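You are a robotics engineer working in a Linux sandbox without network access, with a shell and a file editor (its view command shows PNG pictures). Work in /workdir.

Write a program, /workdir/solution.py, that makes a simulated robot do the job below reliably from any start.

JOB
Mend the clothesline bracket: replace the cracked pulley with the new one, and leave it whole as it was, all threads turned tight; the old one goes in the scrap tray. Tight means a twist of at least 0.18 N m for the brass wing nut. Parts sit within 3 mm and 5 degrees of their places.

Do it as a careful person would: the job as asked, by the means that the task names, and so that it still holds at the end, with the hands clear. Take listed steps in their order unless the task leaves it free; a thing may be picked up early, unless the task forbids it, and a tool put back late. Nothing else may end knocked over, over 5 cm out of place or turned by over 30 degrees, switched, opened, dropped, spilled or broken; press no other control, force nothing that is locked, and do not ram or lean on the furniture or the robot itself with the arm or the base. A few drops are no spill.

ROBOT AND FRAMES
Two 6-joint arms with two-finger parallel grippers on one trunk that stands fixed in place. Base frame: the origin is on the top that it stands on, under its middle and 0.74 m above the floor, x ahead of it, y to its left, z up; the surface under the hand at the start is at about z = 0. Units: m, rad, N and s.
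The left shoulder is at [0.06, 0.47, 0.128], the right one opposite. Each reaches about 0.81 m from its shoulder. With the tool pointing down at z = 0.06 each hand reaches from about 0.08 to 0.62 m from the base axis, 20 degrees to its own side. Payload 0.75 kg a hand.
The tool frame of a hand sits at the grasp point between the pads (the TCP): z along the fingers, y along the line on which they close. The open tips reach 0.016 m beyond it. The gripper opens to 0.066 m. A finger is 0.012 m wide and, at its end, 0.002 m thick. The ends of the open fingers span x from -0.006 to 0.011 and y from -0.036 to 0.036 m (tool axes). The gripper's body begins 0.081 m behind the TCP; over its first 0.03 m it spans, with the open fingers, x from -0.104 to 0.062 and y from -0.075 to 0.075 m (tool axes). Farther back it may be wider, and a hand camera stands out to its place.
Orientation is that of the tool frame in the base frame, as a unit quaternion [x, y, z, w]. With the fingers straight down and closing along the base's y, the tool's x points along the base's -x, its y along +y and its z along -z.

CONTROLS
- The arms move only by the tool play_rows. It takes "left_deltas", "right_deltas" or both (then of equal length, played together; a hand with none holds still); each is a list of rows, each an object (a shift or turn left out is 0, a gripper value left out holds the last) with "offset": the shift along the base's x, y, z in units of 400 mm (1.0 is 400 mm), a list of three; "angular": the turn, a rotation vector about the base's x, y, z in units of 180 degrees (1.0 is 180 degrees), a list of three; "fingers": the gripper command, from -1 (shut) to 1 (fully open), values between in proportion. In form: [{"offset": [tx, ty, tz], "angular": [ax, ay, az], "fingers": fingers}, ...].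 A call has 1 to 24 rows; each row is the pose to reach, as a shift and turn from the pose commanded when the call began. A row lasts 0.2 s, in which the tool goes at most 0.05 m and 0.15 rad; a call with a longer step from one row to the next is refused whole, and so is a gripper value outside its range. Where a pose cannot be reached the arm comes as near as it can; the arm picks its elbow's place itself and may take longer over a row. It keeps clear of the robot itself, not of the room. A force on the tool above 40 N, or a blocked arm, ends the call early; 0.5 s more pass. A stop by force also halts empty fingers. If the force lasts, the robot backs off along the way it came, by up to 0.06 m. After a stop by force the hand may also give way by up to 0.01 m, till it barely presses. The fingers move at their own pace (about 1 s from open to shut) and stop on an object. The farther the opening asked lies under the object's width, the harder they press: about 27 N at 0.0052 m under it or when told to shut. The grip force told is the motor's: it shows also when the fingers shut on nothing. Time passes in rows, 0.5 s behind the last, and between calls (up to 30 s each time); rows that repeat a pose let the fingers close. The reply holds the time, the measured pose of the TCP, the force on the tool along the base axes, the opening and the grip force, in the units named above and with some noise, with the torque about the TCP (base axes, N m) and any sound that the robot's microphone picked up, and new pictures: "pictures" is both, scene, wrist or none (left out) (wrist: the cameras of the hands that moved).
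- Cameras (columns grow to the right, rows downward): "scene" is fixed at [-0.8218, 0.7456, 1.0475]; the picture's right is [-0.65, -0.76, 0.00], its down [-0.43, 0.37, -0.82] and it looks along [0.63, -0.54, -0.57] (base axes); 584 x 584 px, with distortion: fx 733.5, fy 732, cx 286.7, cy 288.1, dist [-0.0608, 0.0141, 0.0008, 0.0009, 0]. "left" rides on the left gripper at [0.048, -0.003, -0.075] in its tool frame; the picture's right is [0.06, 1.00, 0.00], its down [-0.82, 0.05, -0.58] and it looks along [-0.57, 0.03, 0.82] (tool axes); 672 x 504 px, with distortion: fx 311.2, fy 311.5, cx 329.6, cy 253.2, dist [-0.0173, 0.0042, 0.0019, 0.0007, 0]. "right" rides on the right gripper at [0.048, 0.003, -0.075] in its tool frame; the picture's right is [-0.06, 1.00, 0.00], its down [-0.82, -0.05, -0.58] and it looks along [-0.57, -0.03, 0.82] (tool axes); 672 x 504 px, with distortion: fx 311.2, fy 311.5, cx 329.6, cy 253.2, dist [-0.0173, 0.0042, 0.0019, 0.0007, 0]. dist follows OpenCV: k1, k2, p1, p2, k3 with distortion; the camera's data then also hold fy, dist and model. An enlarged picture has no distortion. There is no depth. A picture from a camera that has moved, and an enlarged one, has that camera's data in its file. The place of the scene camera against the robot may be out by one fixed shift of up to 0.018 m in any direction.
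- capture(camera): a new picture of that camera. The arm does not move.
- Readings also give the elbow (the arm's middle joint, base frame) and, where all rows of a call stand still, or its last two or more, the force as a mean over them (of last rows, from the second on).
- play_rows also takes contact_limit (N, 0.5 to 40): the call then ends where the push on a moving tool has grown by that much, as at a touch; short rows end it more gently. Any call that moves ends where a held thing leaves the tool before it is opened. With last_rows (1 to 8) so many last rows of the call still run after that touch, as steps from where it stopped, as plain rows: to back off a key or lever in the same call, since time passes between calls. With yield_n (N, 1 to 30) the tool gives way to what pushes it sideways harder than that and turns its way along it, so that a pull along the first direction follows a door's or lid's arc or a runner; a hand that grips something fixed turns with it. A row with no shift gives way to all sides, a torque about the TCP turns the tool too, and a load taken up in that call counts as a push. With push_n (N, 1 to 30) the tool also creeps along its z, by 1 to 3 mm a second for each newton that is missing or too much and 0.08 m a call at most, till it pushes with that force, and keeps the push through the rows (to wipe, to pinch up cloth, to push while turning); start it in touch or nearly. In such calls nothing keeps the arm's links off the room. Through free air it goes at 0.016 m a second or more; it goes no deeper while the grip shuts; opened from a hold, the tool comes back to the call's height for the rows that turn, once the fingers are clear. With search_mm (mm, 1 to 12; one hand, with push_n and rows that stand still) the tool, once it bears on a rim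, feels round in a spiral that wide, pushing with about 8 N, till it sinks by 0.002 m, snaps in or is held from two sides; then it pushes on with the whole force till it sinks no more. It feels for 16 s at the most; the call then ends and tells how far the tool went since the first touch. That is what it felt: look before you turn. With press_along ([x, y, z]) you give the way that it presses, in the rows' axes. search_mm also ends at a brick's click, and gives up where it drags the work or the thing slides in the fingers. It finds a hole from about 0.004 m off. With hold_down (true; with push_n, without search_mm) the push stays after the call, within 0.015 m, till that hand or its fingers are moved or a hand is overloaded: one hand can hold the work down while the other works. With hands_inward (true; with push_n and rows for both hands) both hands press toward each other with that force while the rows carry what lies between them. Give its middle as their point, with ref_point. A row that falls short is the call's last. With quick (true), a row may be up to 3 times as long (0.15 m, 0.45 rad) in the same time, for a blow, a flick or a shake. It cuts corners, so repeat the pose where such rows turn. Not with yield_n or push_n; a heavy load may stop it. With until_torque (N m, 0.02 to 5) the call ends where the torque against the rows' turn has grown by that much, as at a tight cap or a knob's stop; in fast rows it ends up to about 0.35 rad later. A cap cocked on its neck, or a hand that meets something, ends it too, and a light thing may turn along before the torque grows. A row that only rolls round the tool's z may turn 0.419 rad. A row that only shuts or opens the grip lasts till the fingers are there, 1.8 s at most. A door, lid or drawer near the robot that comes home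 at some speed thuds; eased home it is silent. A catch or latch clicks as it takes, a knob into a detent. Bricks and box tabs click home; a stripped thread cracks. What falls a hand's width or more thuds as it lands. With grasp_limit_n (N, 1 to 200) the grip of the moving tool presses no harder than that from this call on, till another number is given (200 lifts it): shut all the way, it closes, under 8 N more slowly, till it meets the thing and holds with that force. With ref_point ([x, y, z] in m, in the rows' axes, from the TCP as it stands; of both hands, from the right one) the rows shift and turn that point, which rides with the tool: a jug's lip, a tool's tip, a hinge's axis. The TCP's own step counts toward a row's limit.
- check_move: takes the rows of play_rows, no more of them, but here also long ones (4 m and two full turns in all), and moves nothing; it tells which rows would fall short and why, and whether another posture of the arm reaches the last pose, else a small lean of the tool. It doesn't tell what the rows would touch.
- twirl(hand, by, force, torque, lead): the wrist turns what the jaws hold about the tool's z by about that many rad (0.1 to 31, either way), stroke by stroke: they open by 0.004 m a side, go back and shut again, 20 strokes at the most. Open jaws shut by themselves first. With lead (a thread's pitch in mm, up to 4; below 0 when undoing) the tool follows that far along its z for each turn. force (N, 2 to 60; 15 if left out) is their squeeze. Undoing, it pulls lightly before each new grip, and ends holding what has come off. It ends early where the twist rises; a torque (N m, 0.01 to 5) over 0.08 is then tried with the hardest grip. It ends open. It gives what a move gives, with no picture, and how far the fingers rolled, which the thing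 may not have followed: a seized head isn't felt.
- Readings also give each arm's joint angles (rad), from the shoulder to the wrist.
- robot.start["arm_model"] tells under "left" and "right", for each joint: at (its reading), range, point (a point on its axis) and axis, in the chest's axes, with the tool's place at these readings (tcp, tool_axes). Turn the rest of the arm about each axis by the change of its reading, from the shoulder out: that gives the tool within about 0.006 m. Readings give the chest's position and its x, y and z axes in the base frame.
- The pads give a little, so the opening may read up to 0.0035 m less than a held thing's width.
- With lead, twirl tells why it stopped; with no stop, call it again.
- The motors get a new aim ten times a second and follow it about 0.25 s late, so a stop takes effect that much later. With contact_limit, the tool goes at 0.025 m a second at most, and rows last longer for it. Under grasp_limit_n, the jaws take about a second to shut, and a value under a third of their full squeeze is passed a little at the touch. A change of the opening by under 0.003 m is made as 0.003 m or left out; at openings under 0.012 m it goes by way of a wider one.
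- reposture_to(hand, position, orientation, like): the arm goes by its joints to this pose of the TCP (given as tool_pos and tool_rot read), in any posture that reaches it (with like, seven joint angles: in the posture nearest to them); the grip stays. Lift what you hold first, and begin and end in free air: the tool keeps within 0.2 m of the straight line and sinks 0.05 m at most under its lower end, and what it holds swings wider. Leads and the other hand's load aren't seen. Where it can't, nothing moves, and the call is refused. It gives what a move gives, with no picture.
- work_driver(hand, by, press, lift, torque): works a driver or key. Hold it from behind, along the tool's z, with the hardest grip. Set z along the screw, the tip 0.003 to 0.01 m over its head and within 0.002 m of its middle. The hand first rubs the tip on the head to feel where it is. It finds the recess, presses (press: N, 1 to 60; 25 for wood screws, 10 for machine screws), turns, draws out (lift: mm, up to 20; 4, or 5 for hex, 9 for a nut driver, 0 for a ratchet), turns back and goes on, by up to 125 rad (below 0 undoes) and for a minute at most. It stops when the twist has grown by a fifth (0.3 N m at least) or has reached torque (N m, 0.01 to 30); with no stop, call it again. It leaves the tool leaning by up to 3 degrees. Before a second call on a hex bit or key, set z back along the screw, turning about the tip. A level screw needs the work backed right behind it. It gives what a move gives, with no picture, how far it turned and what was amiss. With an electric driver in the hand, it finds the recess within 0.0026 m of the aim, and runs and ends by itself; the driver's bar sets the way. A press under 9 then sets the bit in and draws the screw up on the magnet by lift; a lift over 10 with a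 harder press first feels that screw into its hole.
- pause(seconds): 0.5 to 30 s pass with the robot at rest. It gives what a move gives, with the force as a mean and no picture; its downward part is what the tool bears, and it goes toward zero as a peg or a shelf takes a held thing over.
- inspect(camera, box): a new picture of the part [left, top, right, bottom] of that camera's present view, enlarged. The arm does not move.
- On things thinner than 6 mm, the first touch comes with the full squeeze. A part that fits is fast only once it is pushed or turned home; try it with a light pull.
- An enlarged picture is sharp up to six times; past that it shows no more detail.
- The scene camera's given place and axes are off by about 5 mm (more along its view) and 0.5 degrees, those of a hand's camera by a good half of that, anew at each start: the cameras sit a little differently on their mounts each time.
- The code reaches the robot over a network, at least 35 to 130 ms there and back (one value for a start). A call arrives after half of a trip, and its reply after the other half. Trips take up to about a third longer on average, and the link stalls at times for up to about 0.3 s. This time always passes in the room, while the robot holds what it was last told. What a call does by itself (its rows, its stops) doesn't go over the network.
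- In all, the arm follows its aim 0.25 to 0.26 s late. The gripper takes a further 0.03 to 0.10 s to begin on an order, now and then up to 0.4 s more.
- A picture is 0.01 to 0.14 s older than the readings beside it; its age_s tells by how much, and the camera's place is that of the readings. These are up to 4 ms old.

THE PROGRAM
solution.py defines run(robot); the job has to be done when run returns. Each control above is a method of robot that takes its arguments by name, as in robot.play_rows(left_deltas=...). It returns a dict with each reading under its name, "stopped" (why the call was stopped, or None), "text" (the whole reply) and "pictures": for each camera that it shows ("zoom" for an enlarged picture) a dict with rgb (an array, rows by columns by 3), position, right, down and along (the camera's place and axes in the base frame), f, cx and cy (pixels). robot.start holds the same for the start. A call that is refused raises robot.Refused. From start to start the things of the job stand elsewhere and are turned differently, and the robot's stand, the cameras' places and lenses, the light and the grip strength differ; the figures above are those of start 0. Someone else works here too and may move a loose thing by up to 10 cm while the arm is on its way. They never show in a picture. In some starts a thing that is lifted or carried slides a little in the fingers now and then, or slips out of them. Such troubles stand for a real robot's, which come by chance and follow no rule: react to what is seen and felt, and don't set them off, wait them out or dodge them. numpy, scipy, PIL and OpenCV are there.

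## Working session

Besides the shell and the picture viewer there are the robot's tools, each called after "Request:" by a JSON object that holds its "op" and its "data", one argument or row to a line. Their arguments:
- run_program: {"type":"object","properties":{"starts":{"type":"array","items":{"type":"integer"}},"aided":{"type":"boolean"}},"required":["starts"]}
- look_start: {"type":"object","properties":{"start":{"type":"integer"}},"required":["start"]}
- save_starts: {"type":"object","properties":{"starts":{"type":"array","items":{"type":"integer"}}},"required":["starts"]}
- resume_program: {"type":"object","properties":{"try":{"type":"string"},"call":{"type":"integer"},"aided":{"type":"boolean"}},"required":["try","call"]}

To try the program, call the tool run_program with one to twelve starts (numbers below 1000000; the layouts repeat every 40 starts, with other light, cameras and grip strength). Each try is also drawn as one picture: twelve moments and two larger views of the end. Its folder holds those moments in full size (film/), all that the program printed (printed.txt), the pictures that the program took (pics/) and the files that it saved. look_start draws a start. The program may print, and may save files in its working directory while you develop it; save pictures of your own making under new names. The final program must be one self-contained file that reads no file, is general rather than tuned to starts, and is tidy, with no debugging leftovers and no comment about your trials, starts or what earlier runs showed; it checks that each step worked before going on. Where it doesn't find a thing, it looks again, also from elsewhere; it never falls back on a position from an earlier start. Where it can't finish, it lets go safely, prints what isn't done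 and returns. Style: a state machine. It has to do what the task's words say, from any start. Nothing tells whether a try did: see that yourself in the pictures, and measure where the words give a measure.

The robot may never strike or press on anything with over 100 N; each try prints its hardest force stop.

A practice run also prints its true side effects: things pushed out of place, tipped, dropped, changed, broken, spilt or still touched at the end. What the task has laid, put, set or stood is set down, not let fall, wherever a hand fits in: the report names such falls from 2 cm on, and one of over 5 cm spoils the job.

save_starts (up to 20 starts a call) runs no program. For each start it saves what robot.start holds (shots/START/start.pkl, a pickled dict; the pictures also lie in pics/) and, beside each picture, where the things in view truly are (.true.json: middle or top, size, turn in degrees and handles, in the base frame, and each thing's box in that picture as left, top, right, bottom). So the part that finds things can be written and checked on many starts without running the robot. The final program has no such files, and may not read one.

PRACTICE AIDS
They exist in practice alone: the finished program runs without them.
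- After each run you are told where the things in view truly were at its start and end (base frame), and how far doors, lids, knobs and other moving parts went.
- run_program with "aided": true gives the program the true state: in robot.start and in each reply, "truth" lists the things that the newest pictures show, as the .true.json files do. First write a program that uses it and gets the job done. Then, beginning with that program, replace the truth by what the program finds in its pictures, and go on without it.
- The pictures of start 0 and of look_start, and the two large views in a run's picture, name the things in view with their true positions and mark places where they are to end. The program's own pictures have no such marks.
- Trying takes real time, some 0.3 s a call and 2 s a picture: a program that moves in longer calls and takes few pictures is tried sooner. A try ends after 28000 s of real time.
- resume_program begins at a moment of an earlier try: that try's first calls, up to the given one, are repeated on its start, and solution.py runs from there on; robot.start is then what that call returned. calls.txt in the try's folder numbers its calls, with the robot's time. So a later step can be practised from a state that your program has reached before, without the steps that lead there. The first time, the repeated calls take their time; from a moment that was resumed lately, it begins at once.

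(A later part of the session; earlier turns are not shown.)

```bash
cd /workdir/dev; cat src/00_head.py src/10_shapes.py src/20_sight.py
```

```text
"""Mend the clothesline bracket: swap its cracked pulley for the new one.

The hand cameras are aligned on their own fingers and the arms on the bracket.  Every
loose thing is followed by fitting its shape to the pictures.  A state machine (Job)
picks the next step from what is known about the things and checks each step by sight.
Lengths are in metres, except in the shape tables, which are in millimetres.
"""
import itertools
from collections import Counter, namedtuple

import cv2
import numpy as np
from scipy import ndimage
from scipy.spatial import ConvexHull
from scipy.spatial.transform import Rotation

# ---------------------------------------------------------------- poses

UP = np.array([0.0, 0.0, 1.0])


def turn(vector):
    return cv2.Rodrigues(np.asarray(vector, float))[0]


def frame(rotation, position):
    pose = np.eye(4)
    pose[:3, :3], pose[:3, 3] = rotation, position
    return pose


def at(x=0.0, y=0.0, z=0.0, yaw=0.0):
    return frame(turn([0, 0, yaw]), [x, y, z])


def turned(x=0.0, y=0.0, z=0.0):
    return frame(turn([x, y, z]), [0, 0, 0])


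def inverse(pose):
    return frame(pose[:3, :3].T, -pose[:3, :3].T @ pose[:3, 3])


def apply(pose, points):
    return np.asarray(points) @ pose[:3, :3].T + pose[:3, 3]


def gap(goal, pose):
    """The shift and the turn (six numbers) that bring pose to goal."""
    return np.r_[goal[:3, 3] - pose[:3, 3], Rotation.from_matrix(goal[:3, :3] @ pose[:3, :3].T).as_rotvec()]


def moved(pose, change):
    return frame(turn(change[3:]) @ pose[:3, :3], pose[:3, 3] + change[:3])


def shifted(pose, shift):
    return frame(pose[:3, :3], pose[:3, 3] + shift)


def spun(pose, pivot, angle):
    """The pose turned about the upright line through pivot, anticlockwise from above."""
    return at(*pivot, angle) @ at(*-pivot) @ pose


def level(pose):
    return at(*pose[:3, 3], yaw_of(pose))


def yaw_of(pose):
    return np.arctan2(pose[1, 0], pose[0, 0])


def yaw_from(start, pose):
    return wrap(yaw_of(pose) - yaw_of(start))


def tilt_of(pose):
    return np.arccos(np.clip(pose[2, 2], -1, 1))


def apart(one, other):
    """The level distance between two poses."""
    return np.hypot(*(one[:2, 3] - other[:2, 3]))


def wrap(angle, period=2 * np.pi):
    return (angle + period / 2) % period - period / 2


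def hand_down(x, y, z, yaw=0.0, lean=0.0):
    """A tool pose with the fingers down, leant about the line on which they close."""
    return at(x, y, z, yaw) @ turned(y=np.pi + lean)


# ---------------------------------------------------------------- shapes

# A body is a list of convex parts.  A part without a colour only hides what lies behind
# it.  Its weight tells how surely its outline shows; at 0 the outline is not used.
Part = namedtuple('Part', 'colour points weight', defaults=[1])


def angles(count, span=2 * np.pi):
    return np.arange(count) * span / count


def box(xs, ys, zs):
    return np.array(list(itertools.product(xs, ys, zs))) / 1000


def disc(radius, zs, x=0, y=0, corners=40):
    return np.array([(x + radius * np.cos(a), y + radius * np.sin(a), z) for a in angles(corners) for z in zs]) / 1000


def pulley_body(colour, x=0, z=0):
    return [Part(colour, np.vstack([disc(28, (z + face, z + face + 2.5), x), disc(20, (z + 9,), x)]), weight)
            for face, weight in ((0, 0.3), (15.5, 1))]


def nut_body():
    wing = ((5, 2.8), (10, 3.9), (14.7, 7.7), (18, 12.5), (18, 18.7), (15.5, 20.8), (12.3, 21), (10.8, 19.5), (5.5, 10.5))
    wings = [np.array([(side * x, y, z) for x, z in wing for y in (-1.6, 1.6)]) / 1000 for side in (-1, 1)]
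    return [Part('brass', points) for points in [disc(7, (0, 11), corners=24)] + wings]


def bar_body():
    holes = [Part('hole', disc(3.6, (10.1,), x, corners=16)) for x in (-90, 0, 90)]
    return [Part(None, box((-112, 112), (-12, 12), (0, 9.9))), Part('grey', box((-112, 112), (-12.25, 12.25), (10,)))] + holes


def tray_body():
    corners = itertools.product((-1, 1), repeat=2)
    rings = [disc(9, (z,), sx * (51 - inset), sy * (46 - inset), 16) for sx, sy in corners for z, inset in ((0, 2), (28, 0))]
    return [Part('red', np.vstack(rings))]


def bracket_body():
    """What stays in place: arm, blocks, wall plate, pins and the two sound pulleys."""
    parts = [Part(None, box((-163, 184), (-12.5, 12.5), (31, 55))), Part('grey', box((-160, 184), (-11, 11), (56,)), 0),
             Part(None, box((183, 188), (-41, 41), (3, 84))), Part(None, disc(4, (56.5, 86), corners=8))]
    for x in (-140, 152):
        parts += [Part(None, box((x - 16, x + 16), (-51, 51), (0, 35))), Part(None, box((x - 9, x + 9), (-15, 15), (31, 59)))]
    for x in (-90, 90):
        parts += pulley_body('green', x, 59) + [Part(None, disc(3, (88.2, 102.5), x, corners=8))]
    return parts


def finger_slice(width, side, height):
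    """The corners of a finger's cross-section, so many millimetres behind its tip."""
    inner, outer, z = width * 500, width * 500 + 1.83 + 0.435 * height, 16 - height
    corners = [(-2.35 - 0.361 * height, inner + 0.102 * height), (-2.35 - 0.361 * height, outer),
               (7.6 + 0.203 * height, outer), (7.6 + 0.203 * height, inner + 0.102 * height)]
    return np.array([(x, side * y, z) for x, y in corners]) / 1000


def fingers_body(width):
    return [Part('dark', np.vstack([finger_slice(width, side, height) for height in span]), int(span[0] == 0))
            for side in (-1, 1) for span in ((0, 40), (36, 95))]


def hand_points(width):
    """Points spread over the fingers, their rail, the camera, the handle and the wrist."""
    def grid(*spans):
        return box(*(np.linspace(low, high, 1 + int(np.ceil((high - low) / 16))) for low, high in spans))
    points = []
    for side, height in itertools.product((-1, 1), (0, 6, 12, 20, 28, 36, 45, 55, 65, 80, 95)):
        corners = finger_slice(width, side, min(height, 65))
        corners[:, 2] = (16 - height) / 1000
        corners[2:, 0] += 0.009 * (height >= 55)
        points += [corners, (corners + np.roll(corners, 1, axis=0)) / 2]
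    points += [grid((-24, 24), (-75, 75), (-81, -81)), grid((45, 66), (-22, 22), (-72, -72)),
               box((-24, 0, 24), (-75, 75), (-110,)), box((66,), (-22, 0, 22), (-95,)),
               grid((-110, -30), (-22, 22), (-106, -106)), box((-110,), (-22, 0, 22), (-126, -146)),
               disc(34, (-125, -155, -185, -215), corners=8)]
    return np.vstack(points)


def solid(points):
    """The faces of a convex solid, as rows of outward normal and offset."""
    return np.unique(ConvexHull(points).equations.round(5), axis=0)


def solids_of(body):
    return [solid(part.points) for part in body if np.ptp(part.points[:, 2]) > 0]


def grasp_at(height, yaw, lean=0.0, x=0.0, y=0.0):
    """The tool's pose on a thing when the middle of the pads' ends is at that height on it."""
    return hand_down(x, y, height, yaw, lean) @ at(-0.0023, 0, -0.012)


def resting(kind, spot, tilt):
    """A thing's pose when it lies on a spot, tipped about its x axis."""
    points = apply(turned(x=tilt), kind.points)
    return spot @ at(0, -points[:, 1].mean(), -points[:, 2].min()) @ turned(x=tilt) if tilt else spot


# points: spread over its surface; yaws: turns at which it looks different; width: across the grasp;
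# opening: of the fingers that go round it; grasps: the tool's poses on it, in groups of like ones;
# tilts: about its x axis, at which it may come to lie; girth: the height and width at which it is held then.
Kind = namedtuple('Kind', 'body solids points height yaws width opening grasps tilts girth', defaults=[(), None])


def pulley_kind(colour):
    points = disc(28, (0, 18), corners=16)
    grasps = [[grasp_at(0.007, yaw, lean) for yaw in angles(16)] for lean in np.radians([0, -15, 15, -30, 30])]
    return Kind(pulley_body(colour), [solid(points)], points, 0.018, [0.0], 0.056, 0.066, grasps, (0.5, 1.57), (0.009, 0.056))


HUB = 0.008     # the height at which a wing nut is held
NUT = Kind(nut_body(), solids_of(nut_body()), np.vstack([part.points for part in nut_body()])[::3], 0.021,
           angles(12, np.pi), 0.014, 0.05, [[grasp_at(HUB, yaw) for yaw in angles(2)]], (1.57, 2.03, 3.14), (0.014, 0.036))
BAR = Kind(bar_body(), solids_of(bar_body()), box(np.linspace(-112, 112, 15), (-12, 0, 12), (0, 10)), 0.01,
           angles(24, np.pi), 0.024, 0.05, [[grasp_at(0.006, yaw)] for yaw in angles(2)])
TRAY = Kind(tray_body(),
            [solid(box((side * 54, side * 60), (-55, 55), (0, 28))) for side in (-1, 1)]
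            + [solid(box((-60, 60), (side * 49, side * 55), (0, 28))) for side in (-1, 1)],
            box(np.linspace(-58, 58, 7), np.linspace(-53, 53, 7), (2, 20)), 0.028, angles(12, np.pi), 0.003, 0.024,
            [[grasp_at(0.02, yaw + flip, 0, *apply(at(yaw=yaw), [along, wall, 0])[:2]) for flip in angles(2)
              for yaw, wall in zip(angles(4), (0.053, 0.058) * 2) for along in (-0.03, 0, 0.03)]])
BRACKET = Kind(bracket_body(), solids_of(bracket_body()), None, 0.1, [], 0, 0, [])
POLE = [solid(disc(50, (0, 40), corners=12)),
        solid(np.vstack([disc(42, (40,), corners=12), disc(30, (110,), corners=12)])),
        solid(np.vstack([disc(23, (100,), corners=12), disc(23, (600,), -160, corners=12)]))]


# ---------------------------------------------------------------- sight

WOOD = np.array([180.0, 135.0, 78.0])
Stroke = namedtuple('Stroke', 'part own corners')
Fit = namedtuple('Fit', 'values spread support edges')


def white_balance(pictures):
    """Channel gains that bring the table top to its standard colour."""
    pixels = np.vstack([cv2.blur(picture['rgb'], (5, 5))[:250:4, ::4].reshape(-1, 3) for picture in pictures]) + 1.0
    red, green, blue = pixels.T
    wood = (red > 50) & (blue < 0.65 * red) & (green > 0.5 * red) & (green < red)
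    return WOOD / np.median(pixels[wood], axis=0) if wood.sum() > 100 else np.ones(3)


def camera_pose(picture):
    axes = np.array([picture['right'], picture['down'], picture['along']], float).T
    return frame(Rotation.from_matrix(axes).as_matrix(), picture['position'])


def sample(image, pixels):
    pixels = np.asarray(pixels, np.float32)
    return cv2.remap(image, pixels[..., 0], pixels[..., 1], cv2.INTER_LINEAR, borderMode=cv2.BORDER_REPLICATE)


class View:
    """One picture, with the camera's pose in the room and the bodies known to be in it."""

    def __init__(self, picture, gains):
        self.focus = np.array([picture['f'], picture.get('fy', picture['f'])])
        self.centre = np.array([picture['cx'], picture['cy']])
        matrix = np.eye(3)
        matrix[:2, :2], matrix[:2, 2] = np.diag(self.focus), self.centre
        rgb = cv2.undistort(np.ascontiguousarray(picture['rgb']), matrix, np.array(picture.get('dist', [0] * 5), float))
        self.size = np.array(rgb.shape[1::-1])
        r, g, b = cv2.split(cv2.GaussianBlur(rgb * gains.astype(np.float32), (0, 0), 0.8))
        pale = b - 0.7 * g + 17
        # A field falls off across a thing's edge.  For cream, any change of colour counts.
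        self.field = {'green': g - r, 'red': r - 1.4 * g, 'brass': -pale, 'grey': pale, 'cream': cv2.merge([r, g, b]),
                      'hole': -pale, 'dark': -r - g - b}
        grey = (b > 0.8 * g) & (g > 55) & (r < 1.3 * g) & (r > 0.8 * g)
        # Brass mirrors what is near it, so on steel or under the hand it is only yellower than its surroundings.
        blueness = (b + 4) / (g + 1)
        light, dim = (cv2.morphologyEx(image, cv2.MORPH_BLACKHAT, np.ones((51, 51))) for image in (pale, blueness))
        self.shows = {
            'green': g - r > 0.08 * (g + r) + 3,
            'red': r > 1.9 * g + 10,
            'brass': ((pale < -14) | (pale < 15) & (light > 32) | (blueness < 0.3) & (dim > 0.18)) & (r > 1.1 * g),
            'grey': grey,
            'cream': (g > 0.83 * r) & (g < r) & (b * r < g * (1.85 * g - 0.8 * r)) & (b < 0.88 * g) & (b > 0.5 * g) & (g > 45),
            'hole': ~grey,
            'dark': np.maximum(r, b) < 75,
            'wood': (abs(r - 1.22 * g - 15) < 12 + np.maximum(pale, 0)) & (pale > -15) & (b < 0.87 * g) & (r > 1.15 * g) & (g > 45)}
        self.pose = np.eye(4)
        self.below = []     # (body, pose) of the things in the room
        self.above = []     # (body, pose) of the fingers and of what they hold

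    def pixels(self, points):
        """Where points given in the camera's axes show."""
        return points[..., :2] / np.maximum(points[..., 2:], 1e-4) * self.focus + self.centre

    def inside(self, pixels, margin=3):
        return ((pixels > margin) & (pixels < self.size - 1 - margin)).all(axis=-1)

    def ground(self, pixel, height):
        """The point at that height which shows at the pixel, or None above the horizon."""
        ray = self.pose[:3, :3] @ np.r_[(pixel - self.centre) / self.focus, 1]
        return self.pose[:3, 3] + ray * (height - self.pose[2, 3]) / ray[2] if ray[2] < -0.2 else None

    def corners(self, part, pose):
        """The corners of a part's outline, in the camera's axes."""
        points = apply(inverse(self.pose) @ pose, part.points)
        behind = points[:, 2] < 0.01
        if behind.all():
            return None
        if behind.any():
            a, b = points[behind][:, None], points[~behind][None]
            cuts = a + (b - a) * (0.01 - a[..., 2:]) / (b[..., 2:] - a[..., 2:])
            points = np.vstack([points[~behind], cuts.reshape(-1, 3)])
        return points[cv2.convexHull(self.pixels(points).astype(np.float32), returnPoints=False)[:, 0]]

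    def paint(self, body=(), pose=None, held=False):
        """Draw all parts from the bottom up.  Gives them and, per pixel, the number of the top one."""
        def parts(bodies, own=False):
            return [(part, where, own) for parts, where in bodies for part in parts]

        def height(layer):
            heights = apply(layer[1], layer[0].points)[:, 2]
            return min(heights.mean(), heights.min() + 0.006)
        own = parts([(body, pose)], True)
        layers = sorted(parts(self.below) + own * (not held), key=height) + parts(self.above) + own * held
        strokes, numbers = [], np.full(self.size[::-1], -1, np.int16)
        for part, where, is_own in layers:
            corners = self.corners(part, where)
            if corners is None:
                continue
            outline = np.round(self.pixels(corners) * 8).astype(np.int32)
            cv2.fillConvexPoly(numbers, outline, len(strokes), shift=3)
            if not is_own and part.colour in (None, 'dark', 'brass'):
                cv2.polylines(numbers, [outline], True, len(strokes), 4, shift=3)
            strokes.append(Stroke(part, is_own, corners))
        return strokes, numbers

    def outline(self, body, pose, held):
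        """Points on the body's visible edges: per part, in the body's axes, with pixels and normals."""
        strokes, numbers = self.paint(body, pose, held)
        colours = np.array([stroke.part.colour for stroke in strokes] + [None])
        for number, (part, own, corners) in enumerate(strokes):
            if not (own and part.colour and part.weight):
                continue
            ends = np.vstack([corners, corners[:1]])
            path = self.pixels(ends)
            sides = np.diff(path, axis=0)
            length = np.r_[0, np.cumsum(np.hypot(*sides.T) + 1e-9)]
            spots = np.arange(1, length[-1], 4.0 if length[-1] > 200 else 2.5)
            pixels = np.c_[np.interp(spots, length, path[:, 0]), np.interp(spots, length, path[:, 1])]
            depths = 1 / np.interp(spots, length, 1 / ends[:, 2])
            normals = (sides[:, ::-1] * [1, -1] / np.diff(length)[:, None])[np.searchsorted(length, spots) - 1]
            keep = self.inside(pixels, 5)
            pixels, depths, normals = pixels[keep], depths[keep], normals[keep]
            inner, outer = (numbers[tuple(np.round(pixels + step * normals).astype(int).T[::-1])] for step in (-1.5, 2.5))
            keep = (colours[inner] == part.colour) & (outer < number) & (colours[outer] != part.colour)
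            if keep.any():
                points = np.c_[(pixels - self.centre) / self.focus, np.ones(len(pixels))] * depths[:, None]
                yield part, apply(inverse(pose) @ self.pose, points[keep]), pixels[keep], normals[keep]

    def edges(self, colour, pixels, normals, reach):
        """For each point, how far along its normal the colour ends, or NaN if it does not."""
        steps = np.arange(-reach - 2, reach + 2.1, 0.5)
        lines = pixels[:, None] + normals[:, None] * steps[:, None]
        field, shows = sample(self.field[colour], lines), sample(self.shows[colour].view(np.uint8), lines) > 0
        fall = field[:, 3:-5] - field[:, 5:-3]
        fall = np.linalg.norm(fall, axis=2) if fall.ndim == 3 else fall
        # Shadows on the table may pass for brass, so there a steep fall is enough.
        ends = ~shows[:, 8:] | (colour == 'brass') & (fall > 3)
        proper = (shows[:, :-8] | shows[:, 2:-6]) & ends & self.inside(lines[:, 4:-4])
        worth = fall * proper / (1 + (steps[4:-4] / reach) ** 2)
        rows, best = np.arange(len(pixels)), np.clip(worth.argmax(axis=1), 1, fall.shape[1] - 2)
        a, b, c = (fall[rows, best + k] for k in (-1, 0, 1))
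        offsets = steps[4:-4][best] + 0.5 * np.clip((a - c) / np.minimum(2 * (a - 2 * b + c), -1e-6), -1, 1)
        return np.where(proper[rows, best] & (b > 2), offsets, np.nan)

    def match(self, body, pose, reach, held=False):
        """Slide the body's picture by up to reach pixels.  Gives the best agreement (up to 1) and its pose."""
        strokes, numbers = self.paint(body, pose, held)
        own = [number for number, stroke in enumerate(strokes) if stroke.own]
        if not own:
            return 0.0, pose
        numbers = numbers[::2, ::2]
        covered = np.array([not stroke.own and number > own[0] for number, stroke in enumerate(strokes)] + [False])[numbers]
        alone = np.full(np.add(numbers.shape, 2 * reach), -1, np.int16)
        for number in own:
            outline = np.round((self.pixels(strokes[number].corners) / 2 + reach) * 8).astype(np.int32)
            cv2.fillConvexPoly(alone, outline, number, shift=3)
        left, top, wide, high = cv2.boundingRect(cv2.dilate((alone >= 0).view(np.uint8), np.ones((9, 9))))
        half, total, most = reach // 2, 0.0, 0.0
        for colour in {part.colour for part in body} - {None, 'hole'}:
            is_colour = np.array([stroke.part.colour == colour for stroke in strokes] + [False])
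            area = is_colour[alone[top:top + high, left:left + wide]].astype(np.float32)
            if area.sum() < 4:
                continue
            rim = cv2.dilate(area, np.ones((7, 7))) - area
            template = area / area.sum() - rim / max(rim.sum(), 1)
            foreign = is_colour[numbers] & ~np.isin(numbers, own)
            seen = np.pad(np.where(covered | foreign, 0, self.shows[colour][::2, ::2] - 0.5).astype(np.float32), reach + half)
            total = total + cv2.matchTemplate(seen[top:top + high + 2 * half, left:left + wide + 2 * half], template, cv2.TM_CCORR)
            most += 1
        if not most:
            return 0.0, pose
        _, best, _, spot = cv2.minMaxLoc(total)
        middle = apply(pose, np.vstack([part.points for part in body if part.colour]).mean(axis=0))
        there = self.ground(self.pixels(apply(inverse(self.pose), middle)) + 2 * (np.array(spot) - half), middle[2])
        return (0.0, pose) if there is None else (best / most, shifted(pose, there - middle))

    def fit(self, body, place, spread, start=None, held=False, reaches=(10, 6, 3, 2)):
        """Fit the body's outline to the picture.

        place(values) gives the body's pose; the values are expected round zero, with the
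        covariance spread @ spread.T.  The first edges are sought from the pose start.
        """
        x, camera = np.zeros(spread.shape[1]), inverse(self.pose)
        for reach in reaches:
            traces = list(self.outline(body, place(spread @ x) if start is None else start, held))
            if not traces:
                return Fit(spread @ x, spread, 0.0, 0)
            offsets = np.concatenate([self.edges(part.colour, pixels, normals, reach) for part, _, pixels, normals in traces])
            found = np.isfinite(offsets)
            points, pixels, normals = (np.vstack([trace[k] for trace in traces])[found] for k in (1, 2, 3))
            targets = (pixels * normals).sum(axis=1) + offsets[found]

            def misses(x):
                return (self.pixels(apply(camera @ place(spread @ x), points)) * normals).sum(axis=1) - targets
            for scale in (100 if start is not None else reach, reach / 2, reach / 4):
                miss = misses(x)
                slopes = np.array([misses(x + step) - miss for step in np.eye(len(x)) * 1e-3]).T * 1e3
                weighted = slopes.T / (1 + (miss / scale) ** 2)
                normal = weighted @ slopes + np.eye(len(x))
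                x = x - np.linalg.solve(normal, weighted @ miss + x)
            start = None
        good, weights = abs(misses(x)) < 1.2, np.concatenate([[part.weight] * len(points) for part, points, _, _ in traces])
        return Fit(spread @ x, spread @ np.linalg.inv(np.linalg.cholesky(normal)).T, weights[found][good].sum() / weights.sum(), good.sum())

    def blobs(self, colour, height):
        """The places at that height of the patches of a colour that no known body explains."""
        strokes, numbers = self.paint()
        unexplained = self.shows[colour] & np.array([stroke.part.colour not in (colour, 'dark') for stroke in strokes] + [True])[numbers]
        _, _, stats, middles = cv2.connectedComponentsWithStats(cv2.dilate(unexplained.view(np.uint8), np.ones((3, 3))))
        for area, middle in zip(stats[1:, cv2.CC_STAT_AREA], middles[1:]):
            point = self.ground(middle, height)
            if point is not None and area > 40:
                distance = np.linalg.norm(point - self.pose[:3, 3])
                depth = (point - self.pose[:3, 3]) @ self.pose[:3, 2]
                yield point, area * depth ** 3 / distance / self.focus.prod()
```

```bash
cd /workdir/dev; cat src/30_arm.py src/40_room.py
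```

```text
# ---------------------------------------------------------------- arms

class Trouble(Exception):
    """A step did not go as planned."""


class Arm:
    """One arm.  Its poses are the best guess of the true ones: the readings plus the slack.

    The slack is six joint offsets and a shift of the base; sightings of the bracket update it.
    """

    JOINTS = [0, 1, 3, 4, 5, 6]
    SHAKE = np.array([1, 1.5, -1.3, 1, 1, 1]) * 0.014

    def __init__(self, robot, side):
        self.robot, self.side = robot, side
        model, chest = robot.start['arm_model'][side], np.array(robot.start['chest position'])
        self.rest = np.array(model['at'])[self.JOINTS]
        self.limits = np.array(model['range'])[self.JOINTS]
        self.pivots = np.array(model['point'])[self.JOINTS] + chest
        self.axes = np.array(model['axis'])[self.JOINTS]
        self.axes /= np.linalg.norm(self.axes, axis=1, keepdims=True)
        self.rest_pose = frame(Rotation.from_matrix(np.array(model['tool_axes']).T).as_matrix(), model['tcp'] + chest)
        self.shoulder = self.pivots[1]
        self.outward = np.sign(self.shoulder[1])
        self.slack, self.aligned_at = np.zeros(9), self.rest
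        self.load = None
        self.read(robot.start)
        self.aim = self.joints
        self.listed_mount = inverse(self.chain(self.joints)[0]) @ camera_pose(robot.start['pictures'][side])
        self.mount, self.gains = self.listed_mount, np.ones(3)

    def chain(self, joints):
        """The tool's pose as the robot would read it, and its Jacobian."""
        pose, pivots, axes = np.eye(4), np.empty((6, 3)), np.empty((6, 3))
        for k, (pivot, axis, angle) in enumerate(zip(self.pivots, self.axes, joints - self.rest)):
            pivots[k], axes[k], rotation = apply(pose, pivot), pose[:3, :3] @ axis, turn(axis * angle)
            pose = pose @ frame(rotation, pivot - rotation @ pivot)
        pose = pose @ self.rest_pose
        return pose, np.vstack([np.cross(axes, pose[:3, 3] - pivots).T, axes.T])

    def solve(self, goal, joints):
        """Joint angles near the given ones at which the tool reads goal, and what is left over."""
        for _ in range(25):
            pose, jacobian = self.chain(joints)
            error = gap(goal, pose)
            if abs(error).max() < 1e-5:
                break
            step = np.linalg.solve(jacobian.T @ jacobian + 1e-6 * np.eye(6), jacobian.T @ error)
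            joints = joints + step * min(1, 0.5 / abs(step).max())
        return joints, abs(error).max()

    def where(self, joints, change=0.0):
        slack = self.slack + change
        return shifted(self.chain(joints + slack[:6])[0], slack[6:])

    @property
    def pose(self):
        return self.where(self.joints)

    def joints_for(self, pose, near=None, margin=0.02):
        """Joint angles that put the tool at pose, or None if there are none within the limits."""
        seed = (self.rest if near is None else near).copy()
        seed[2] = max(seed[2], 0.3)
        if near is None:
            old, new = (np.arctan2(*(p[:3, 3] - self.shoulder)[1::-1]) for p in (self.rest_pose, pose))
            seed[0] += wrap(new - old) * self.axes[0, 2]
            now, jacobian = self.chain(seed)
            seed[5] += wrap(yaw_of(pose) - yaw_of(now)) * np.sign(jacobian[5, 5])
        joints, error = self.solve(shifted(pose, -self.slack[6:]), seed + self.slack[:6])
        joints = joints - self.slack[:6]
        if near is None:
            joints[5] = wrap(joints[5])
        within = (joints > self.limits[:, 0] + margin).all() and (joints < self.limits[:, 1] - margin).all()
        return joints if error < 1e-4 and within else None

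    def must_reach(self, pose, near):
        joints = self.joints_for(pose, near)
        if joints is None:
            raise Trouble(f'the {self.side} hand cannot reach {pose[:3, 3].round(3)}')
        return joints

    def strain(self, pose):
        """How awkward the pose is for this arm: 0 at an easy reach, 1 when stretched or folded."""
        reach = np.linalg.norm(pose[:3, 3] - 0.2 * pose[:3, 2] - self.shoulder)
        return ((reach - 0.38) / 0.19) ** 4 if reach < 0.585 else np.inf

    def between(self, start, end, step):
        """Poses on the straight line between two postures, each with joint angles close to it."""
        a, b = self.where(start)[:3, 3], self.where(end)[:3, 3]
        turning = sum(np.linalg.norm(gap(self.where(start + (end - start) * (k + 1) / 4),
                                         self.where(start + (end - start) * k / 4))[3:]) for k in range(4))
        count = int(max(np.linalg.norm(b - a) / step, turning / 0.11)) + 1
        for share in np.arange(1, count + 1) / count:
            joints = start + share * (end - start)
            yield frame(self.where(joints)[:3, :3], a + share * (b - a)), joints

    def line(self, start, end, step):
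        return [self.solve(shifted(pose, -self.slack[6:]), joints + self.slack[:6])[0] - self.slack[:6]
                for pose, joints in self.between(start, end, step)]

    def overhead(self, joints):
        """A few postures on the way from the present one to another, well above the table."""
        lifted = np.array([0, -0.25, 0, 0, 0, 0])
        return [self.aim + (joints - self.aim) * share + lifted * np.sin(np.pi * share) for share in np.linspace(0.125, 1, 8)]

    def rows(self, path):
        start, rows, last = self.chain(self.aim)[0], [], np.zeros(3)
        for joints in path:
            change = gap(self.chain(joints)[0], start)
            axis = change[3:] / max(np.linalg.norm(change[3:]), 1e-9)
            last = change[3:] + axis * 2 * np.pi * round(axis @ (last - change[3:]) / (2 * np.pi))
            rows.append({'offset': (change[:3] / 0.4).tolist(), 'angular': (last / np.pi).tolist()})
        return rows

    def accepts(self, path, alone=False):
        """Whether the robot could follow the path without meeting itself; alone: once the other arm has made way."""
        picks = np.unique(np.linspace(0, len(path) - 1, 24).round().astype(int))
        try:
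            reply = self.robot.check_move(**{self.side + '_deltas': self.rows([path[k] for k in picks])})
        except self.robot.Refused:
            return False
        return 'fall short' not in reply['text'] or alone and 'it does with the' in reply['text']

    def read(self, reply):
        reading = frame(Rotation.from_quat(reply[self.side + '_tool_rot']).as_matrix(), reply[self.side + '_tool_pos'])
        self.joints = self.solve(reading, np.array(reply[self.side + '_joint angles'])[self.JOINTS])[0]
        self.width = reply[self.side + '_width']
        self.force, self.torque = np.array(reply[self.side + '_force']), np.array(reply[self.side + '_torque'])

    def play(self, path, opening=None, **options):
        """Go through the joint angles in path.  Gives False if one of the options ended it early."""
        for first in range(0, len(path), 24):
            rows = self.rows(path[first:first + 24])
            if opening is not None:
                rows = [dict(row, fingers=opening / 0.033 - 1) for row in rows]
            width, reply = self.width, self.robot.play_rows(**{self.side + '_deltas': rows}, **options)
            self.read(reply)
            stop, goal = reply['stopped'] or '', path[first:first + 24][-1]
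            short = 'out of reach' in reply['text']
            self.aim = self.joints if stop or short or 'push_n' in options else goal
            if self.load and ('left the tool' in stop or self.width < width - 0.004):
                raise Trouble(f'the {self.load.name} slipped in the fingers')
            if short and abs(goal - self.joints).max() > 0.2 or stop and not options:
                raise Trouble(f'the {self.side} arm fell short: {stop or "out of reach"}')
            if stop:
                return False
        return True

    def glide(self, pose, step=0.012, **options):
        return self.play(self.line(self.aim, self.must_reach(pose, self.aim), step), **options)

    def shift(self, shift, step=0.012, **options):
        return self.glide(shifted(self.where(self.aim), shift), step, **options)

    def settle(self, pose, tolerance=0.0012):
        """Come to rest at pose.  A fading shake frees the joints from their friction."""
        goal = self.must_reach(pose, self.aim)
        for trust in (0.9, 0.6, 0.6):
            self.play(self.line(self.aim, goal, 0.012) + [goal + self.SHAKE * (1 - k / 12) * (-1) ** k for k in range(13)])
            self.aim = self.aim + trust * (self.joints - self.aim)
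            if np.linalg.norm(self.force) > 20:
                raise Trouble(f'the {self.side} hand bears on something')
            if np.linalg.norm(gap(pose, self.pose)[:3]) < tolerance:
                break

    def fingers(self, opening):
        self.play([self.aim] * 2, opening)

    def let_go(self, opening):
        self.load = None
        self.fingers(opening)

    def relax(self):
        """Take the load off a hand that bears on something: a stop on contact resets its aim."""
        self.shift(-0.006 * UP, 0.001, contact_limit=1)

    def seek(self):
        """Press straight down and feel round in a spiral till the held thing sinks."""
        if self.play([self.aim] * 2, push_n=8, press_along=[0, 0, -1], search_mm=5):
            self.relax()

    def rise(self, height, **options):
        """Go up; a stretched arm draws in as it does."""
        pose = shifted(self.where(self.aim), UP * height)
        inward = (self.shoulder - pose[:3, 3]) * [0.06, 0.06, 0]
        return self.glide(shifted(pose, inward * (self.strain(pose) == np.inf)), **options)

    def twist(self, pivot, angle, rise=0.0, **options):
        """Turn the hand about the upright line through pivot, anticlockwise from above."""
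        start, path, count = self.where(self.aim), [self.aim], int(abs(angle) / 0.135) + 1
        for share in np.arange(1, count + 1) / count:
            path.append(self.must_reach(shifted(spun(start, pivot, angle * share), UP * rise * share), path[-1]))
        return self.play(path[1:], **options)

    def rolled(self, joints, angle):
        """The joint angles with the wrist alone turned, anticlockwise from above."""
        return joints + np.r_[np.zeros(5), angle * np.sign(self.chain(joints)[1][5, 5])]

    def roll(self, angle):
        count = int(abs(angle) / 0.4) + 1
        self.play([self.rolled(self.aim, angle * k / count) for k in range(1, count + 1)])

    def capture(self):
        return self.robot.capture(camera=self.side)['pictures'][self.side]

    def view(self, picture=None):
        picture = picture or self.capture()
        view = View(picture, self.gains)
        view.arm, view.width = self, self.width
        view.joints = self.solve(camera_pose(picture) @ inverse(self.listed_mount), self.joints)[0]
        return view

    def align_camera(self, picture):
        """Find where the camera truly sits, from the outline of the open fingers."""
        view, body = View(picture, self.gains), fingers_body(self.width)
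        view.pose = self.listed_mount
        fit = view.fit(body, lambda x: view.pose @ inverse(moved(view.pose, x)), np.diag([0.003] * 3 + [0.005] * 3),
                       view.match(body, np.eye(4), 40, True)[1], True, (12, 8, 4, 2, 2))
        if fit.support > 0.7:
            self.mount = moved(self.listed_mount, fit.values)
        return fit.support > 0.7


# ---------------------------------------------------------------- the room

class Thing:
    """A loose thing.  Its place is 'seat', 'table', 'tray', 'hand', 'astray' (tipped or on the bracket) or None (unknown)."""

    def __init__(self, name, kind, seat=None, place=None):
        self.name, self.kind, self.seat, self.place = name, kind, seat, place
        self.pose = None        # in the room, as last seen
        self.in_hand = None     # in the tool's axes, while it is held
        self.tight = place == 'seat'

    def seen_at(self, pose):
        """All things look alike after half a turn, so take the way round that is nearer to the last one."""
        flipped = self.pose is not None and abs(yaw_from(self.pose, pose)) > np.pi / 2
        self.pose = pose @ at(yaw=np.pi * flipped)


class Room:
    """What is known about the table and the things on it."""

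    CELL, CORNER, CELLS = 0.005, np.array([-0.35, -0.7]), (220, 280)

    def __init__(self, arms):
        self.arms, self.bracket = arms, None
        # The covariance of the bracket's x, y and yaw and of both arms' slack.
        self.doubt = np.diag(np.square([0.03, 0.03, 0.1] + 2 * [0.03, 0.03, 0.03, 0.04, 0.04, 0.04, 0.002, 0.002, 0.002]))
        self.nuts = [Thing('wing nut', NUT, at(x, 0, 0.088), 'seat') for x in (-0.09, 0.09)]
        self.bar = Thing('keeper bar', BAR, at(z=0.078), 'seat')
        self.old = Thing('cracked pulley', pulley_kind('cream'), at(z=0.059), 'seat')
        self.new = Thing('new pulley', pulley_kind('green'), at(z=0.059))
        self.tray = Thing('scrap tray', TRAY)
        self.things = self.nuts + [self.bar, self.old, self.new, self.tray]
        self.free = np.zeros(self.CELLS, bool)
        self.margin = np.ones(self.CELLS)

    def seat_of(self, thing):
        return self.bracket @ thing.seat

    def offset(self, thing):
        return thing.pose[:3, 3] - self.seat_of(thing)[:3, 3]

    def classify(self, thing):
        """Tell from a thing's pose whether it is on its seat, in the tray, on the table or astray."""
        thing.place = 'table' if thing.pose[2, 3] < 0.025 and tilt_of(thing.pose) < 0.2 else 'astray'
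        if thing is self.tray or tilt_of(thing.pose) > 0.3:
            return
        offset = self.offset(thing)
        if np.hypot(*offset[:2]) < 0.008 and -0.008 < offset[2] < (0.012 if thing.kind is NUT else 0.006):
            thing.place = 'seat'
        elif thing is self.old and (abs(apply(inverse(self.tray.pose), thing.pose[:3, 3])) < [0.032, 0.028, 0.012]).all():
            thing.place = 'tray'

    def lying(self, without=()):
        return [thing for thing in self.things
                if thing.place not in (None, 'hand') and thing.pose is not None and thing not in without]

    def furnish(self, view, without=(), bracket=True):
        """Tell the view where its camera is and what else is in sight."""
        arm = view.arm
        view.tool = arm.where(view.joints)
        view.pose = view.tool @ arm.mount
        view.below = [(thing.kind.body, thing.pose) for thing in self.lying(without)]
        if bracket and self.bracket is not None:
            view.below.append((BRACKET.body, self.bracket))
        view.above = [(fingers_body(view.width), view.tool)]
        if arm.load and arm.load not in without:
            view.above.append((arm.load.kind.body, view.tool @ arm.load.in_hand))

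    def assembly(self):
        """The bracket with the pulley and bar that sit on it, as one body."""
        seated = [thing for thing in (self.old, self.new, self.bar) if thing.place == 'seat']
        parts = [part._replace(points=apply(thing.seat, part.points), weight=part.weight * (part.colour != 'cream'))
                 for thing in seated for part in thing.kind.body]
        return BRACKET.body + parts, seated

    def put_bracket(self, pose):
        for thing in self.things:
            if thing.place == 'seat':
                thing.pose = pose @ (thing.seat if self.bracket is None else inverse(self.bracket) @ thing.pose)
        self.bracket = pose

    def find_bracket(self, views):
        """Look for two green pulleys with the bar between them, and take the clearest sighting."""
        body, sightings = self.assembly()[0], []
        for view in views:
            self.furnish(view)
            spots = [point for point, area in view.blobs('green', 0.07) if 2e-4 < area < 5e-3 and np.hypot(*point[:2]) < 0.6]
            guesses = [at(*(a + b)[:2] / 2, 0, np.arctan2(*(a - b)[1::-1]) + error) for a, b in itertools.combinations(spots, 2)
                       if 0.14 < np.linalg.norm(a - b) < 0.24 for error in (-0.2, -0.1, 0, 0.1, 0.2)]
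            sightings.append(self.sight(view, body, guesses, 30, (0.02, 0.02, 0.02, 0.04, 0.04, 0.1)))
        quality, pose = max(sightings, key=lambda sighting: sighting[0])
        if quality < 80 or abs(pose[2, 3]) > 0.04:
            return False
        self.put_bracket(at(*apply(pose, 0.08 * UP)[:2], 0, yaw_of(pose)))
        aligned = [view for view in views if self.align(view)]
        # The steel arm is longer at the end that bears the wall plate.
        votes = 0
        for view, end in itertools.product(aligned, (-1, 1)):
            self.furnish(view)
            pixels = view.pixels(apply(inverse(view.pose) @ self.bracket, box(np.arange(170, 181, 2) * end, (-5, 0, 5), (56,))))
            votes += end * (view.inside(pixels) & (sample(view.shows['grey'].view(np.uint8), pixels[None])[0] > 0)).sum()
        if votes < 0:
            self.put_bracket(self.bracket @ at(yaw=np.pi))
        return True

    def align(self, view):
        """Update the arms' slack and the bracket's pose from what the view shows of the bracket."""
        arm, (body, seated) = view.arm, self.assembly()
        self.furnish(view, seated, bracket=False)
        first = 3 + 9 * self.arms.index(arm)
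        drift = np.zeros(len(self.doubt))
        drift[first:first + 6] = 0.003 + 0.015 * min(np.linalg.norm((view.joints - arm.aligned_at) * [1, 1, 1, 1, 1, 0.2]), 1)
        spread = np.linalg.cholesky(self.doubt + np.diag(drift ** 2))

        def bracket(x):
            return moved(self.bracket, np.r_[x[:2], 0, 0, 0, x[2]])

        def seen(x):
            return view.tool @ inverse(arm.where(view.joints, x[first:first + 9])) @ bracket(x)
        score, match = view.match(body, self.bracket, 50)
        for start in [match] * int(score > 0.15) + [None]:
            fit = view.fit(body, seen, spread, start)
            if fit.support > 0.65 and fit.edges > 40 and np.linalg.norm(np.linalg.solve(spread, fit.values)) < 6:
                self.put_bracket(bracket(fit.values))
                self.doubt, arm.aligned_at = fit.spread @ fit.spread.T, view.joints
                for each, change in zip(self.arms, fit.values[3:].reshape(2, 9)):
                    each.slack = each.slack + change
                return True
        return False

    @staticmethod
    def trace(view, body, pose, spread):
        """Fit the body's outline from that pose.  Gives the fit's quality (0 if it fails) and pose."""
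        fit = view.fit(body, lambda x: moved(pose, x), np.diag(spread))
        return fit.edges * fit.support ** 3 * (fit.support > 0.65 and fit.edges > 15), moved(pose, fit.values)

    def sight(self, view, body, guesses, reach, spread):
        """Slide the guesses to where they match, and trace the body from the most promising ones."""
        matches = sorted((view.match(body, guess, reach) for guess in guesses), key=lambda match: -match[0])
        if body is BAR.body and matches:
            # Only its ends tell where the bar lies lengthwise, and they may be far from the guess.
            matches = sorted((view.match(body, matches[0][1] @ at(x), reach) for x in np.arange(-0.12, 0.13, 0.02)),
                             key=lambda match: -match[0])
        least = 0.1 if body is TRAY.body else 0.2       # a held pulley hides most of the tray
        traces = [self.trace(view, body, pose, spread) for score, pose in matches[:4] if score > max(least, 0.6 * matches[0][0])]
        return max(traces, key=lambda trace: trace[0], default=(0, None))

    def follow(self, view, thing):
        """Look for a thing where it was last seen, and close by."""
        self.furnish(view, [thing])
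        body, last, spread = thing.kind.body, level(thing.pose), (0.01, 0.01, 0.004, 0.02, 0.02, 0.3)
        stages = [(angles(2, np.pi) if thing is self.tray else [0], 40), (thing.kind.yaws, 80)]
        if thing is self.bar and thing.place == 'seat':
            last, spread, stages = frame(last[:3, :3], self.seat_of(thing)[:3, 3]), (0.001, 0.001, 0.002, 0.01, 0.01, 0.02), []
        elif thing.place == 'astray':
            last, spread, stages = thing.pose, (0.01, 0.01, 0.006, 0.12, 0.12, 0.3), stages[:1]
        quality, pose = self.trace(view, body, last, spread)
        for yaws, reach in stages:
            other = self.sight(view, body, [last @ at(yaw=yaw) for yaw in yaws], reach, spread)
            if other[0] > 1.25 * quality:
                quality, pose = other
            if quality:
                break
        if quality and thing.place == 'astray' and last[2, 3] < 0.03:
            # On the table it keeps its tilt; a change comes from the slack of a leaning hand.
            old, new = (apply(each, thing.kind.points).mean(axis=0) for each in (last, pose))
            pose = shifted(spun(last, old, yaw_from(last, pose)), new - old)
        if quality:
            thing.seen_at(pose)
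        return quality > 0

    def search(self, views, thing, fallen=False):
        """Look for a thing anywhere on the table, and take its clearest sighting.

        A thing that has fallen may also lie tipped over, or on the bracket.
        """
        kind, best, found = thing.kind, 0, None
        colour = next(part.colour for part in kind.body if part.colour)
        size, tilts = np.prod(np.ptp(kind.points, axis=0)[:2]), (0, *kind.tilts * fallen)
        for view, height in itertools.product(views, (0, 0.06, 0.088) if fallen else (0,)):
            self.furnish(view, [thing])
            spots = sorted(((abs(np.log(area / size)), point) for point, area in view.blobs(colour, height + kind.height / 2)
                            if 0.12 * size < area < 2.5 * size and np.hypot(*point[:2]) < 0.62), key=lambda spot: spot[0])
            points = ([thing.pose[:3, 3]] if fallen else []) + [point for _, point in spots]
            for point, tilt in itertools.product([point for point in points if self.bears(point, height)][:8], tilts):
                guesses = [resting(kind, at(*point[:2], height, yaw), tilt) for yaw in (angles(18) if tilt else kind.yaws)]
                sway = 0.15 if tilt or height else 0.03
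                quality, pose = self.sight(view, kind.body, guesses, 60, (0.02, 0.02, 0.008, sway, sway, 0.3))
                is_level = quality and tilt_of(pose) < 0.15
                worth = quality * (1.2 if is_level else 1) * (height == 0 or quality > 22)     # the bracket's screws are brass too
                if worth > best and self.may_lie(thing, pose) and self.on_wood(view, thing, pose):
                    best, found = worth, level(pose) if is_level else pose
        if best:
            lowest = apply(found, kind.points)[:, 2].min()
            thing.seen_at(shifted(found, -UP * lowest * (lowest < 0.03)))
            self.classify(thing)
        return best > 0

    def bears(self, point, height):
        """Whether there is something to lie on at that height there: the table or the bracket."""
        along, across, _ = abs(apply(inverse(self.bracket), point))
        return abs(height) < 0.03 or 0.03 < height < 0.115 and along < 0.2 and across < 0.04

    def may_lie(self, thing, pose):
        """Whether the thing could be at rest at that pose, and not inside another one."""
        points = apply(pose, thing.kind.points)
        solid_enough = thing is self.tray or self.distances(points[None], [thing], False)[0, 1:].min() > -0.007
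        twin = any(other.kind is thing.kind and apart(other.pose, pose) < 0.012 for other in self.lying([thing]))
        return solid_enough and not twin and self.bears(points.mean(axis=0), points[:, 2].min())

    @staticmethod
    def on_wood(view, thing, pose):
        """Whether the table or known things show round the thing, as they do not round a printed one."""
        strokes, numbers = view.paint(thing.kind.body, pose)
        own = np.array([stroke.own for stroke in strokes] + [False])[numbers]
        ring = (cv2.dilate(own.view(np.uint8), np.ones((21, 21))) > 0) & ~own
        return ring.any() and (view.shows['wood'] | (numbers >= 0))[ring].mean() > 0.5

    def measure_hold(self, view, thing):
        """Find how the thing sits in the fingers."""
        self.furnish(view, [thing])
        spread = np.diag([0.004, 0.0007, 0.004, 0.02, 0.15, 0.3 if thing.kind is NUT else 0.03])
        for tilt in (0, -0.35, 0.35, -0.7, 0.7):
            pad = at(z=0.012)
            guess = pad @ turned(y=tilt) @ inverse(pad) @ thing.in_hand
            start = view.match(thing.kind.body, view.tool @ guess, 30, True)[1] if thing.kind is not BAR else None
            fit = view.fit(thing.kind.body, lambda x: view.tool @ moved(guess, x), spread, start, True, (14, 8, 5, 3, 2))
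            if fit.support > 0.65 and fit.edges > 25:
                thing.in_hand = moved(guess, fit.values)
                return True
        return False

    def cells(self):
        return np.dstack([np.moveaxis(np.indices(self.CELLS), 0, -1) * self.CELL + self.CORNER, np.zeros(self.CELLS)])

    def map_table(self, views):
        """Mark where bare table was seen.  Anything else that is not a known thing is an obstacle."""
        cells = self.cells()
        for view in views:
            self.furnish(view)
            points = apply(inverse(view.pose), cells)
            pixels, wood = view.pixels(points), view.shows['wood'] & (view.paint()[1] < 0)
            seen = (points[..., 2] > 0) & view.inside(pixels) & (sample(wood.view(np.uint8), np.clip(pixels, 0, 2000)) > 0)
            self.free |= ndimage.binary_opening(seen, iterations=2)
        known = self.distances(cells.reshape(-1, 1, 3) + 0.02 * UP, unknown=False).min(axis=1).reshape(self.CELLS) < 0.035
        if self.tray.pose is not None:
            known |= np.linalg.norm(cells - self.tray.pose[:3, 3], axis=2) < 0.05
        patches = ndimage.label(ndimage.binary_closing(self.free | known, iterations=2))[0]
        low = patches == np.bincount(patches[patches > 0]).argmax()
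        self.margin = (ndimage.distance_transform_edt(low) - ndimage.distance_transform_edt(~low)) * self.CELL

    def lookup(self, grid, points):
        index = np.clip(np.round((points[..., :2] - self.CORNER) / self.CELL).astype(int), 0, np.subtract(self.CELLS, 1))
        return grid[index[..., 0], index[..., 1]]

    def distances(self, points, without=(), unknown=True):
        """For each cloud of points, how near it comes to each obstacle."""
        obstacles = [(POLE, np.eye(4))] + [(thing.kind.solids, thing.pose) for thing in self.lying(without)]
        if self.bracket is not None:
            obstacles.append((BRACKET.solids, self.bracket))
        columns = []
        for solids, pose in obstacles:
            local = apply(inverse(pose), points.reshape(-1, 3)).astype(np.float32).T
            gaps = [(faces[:, :3].astype(np.float32) @ local + faces[:, 3:].astype(np.float32)).max(axis=0) for faces in solids]
            columns.append(np.min(gaps, axis=0).reshape(len(points), -1).min(axis=1))
        if unknown:
            # What was not seen as table may rise as high as a standing leaflet: surely if steeply, perhaps sheer.
            z, margin = points[..., 2], self.lookup(self.margin, points)
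            sheer, steep = (np.maximum(margin + slope * z, z - 0.27).min(axis=1) for slope in (0, 0.32))
            columns.append(np.clip(0.008, sheer, steep))
        return np.array(columns).T
```

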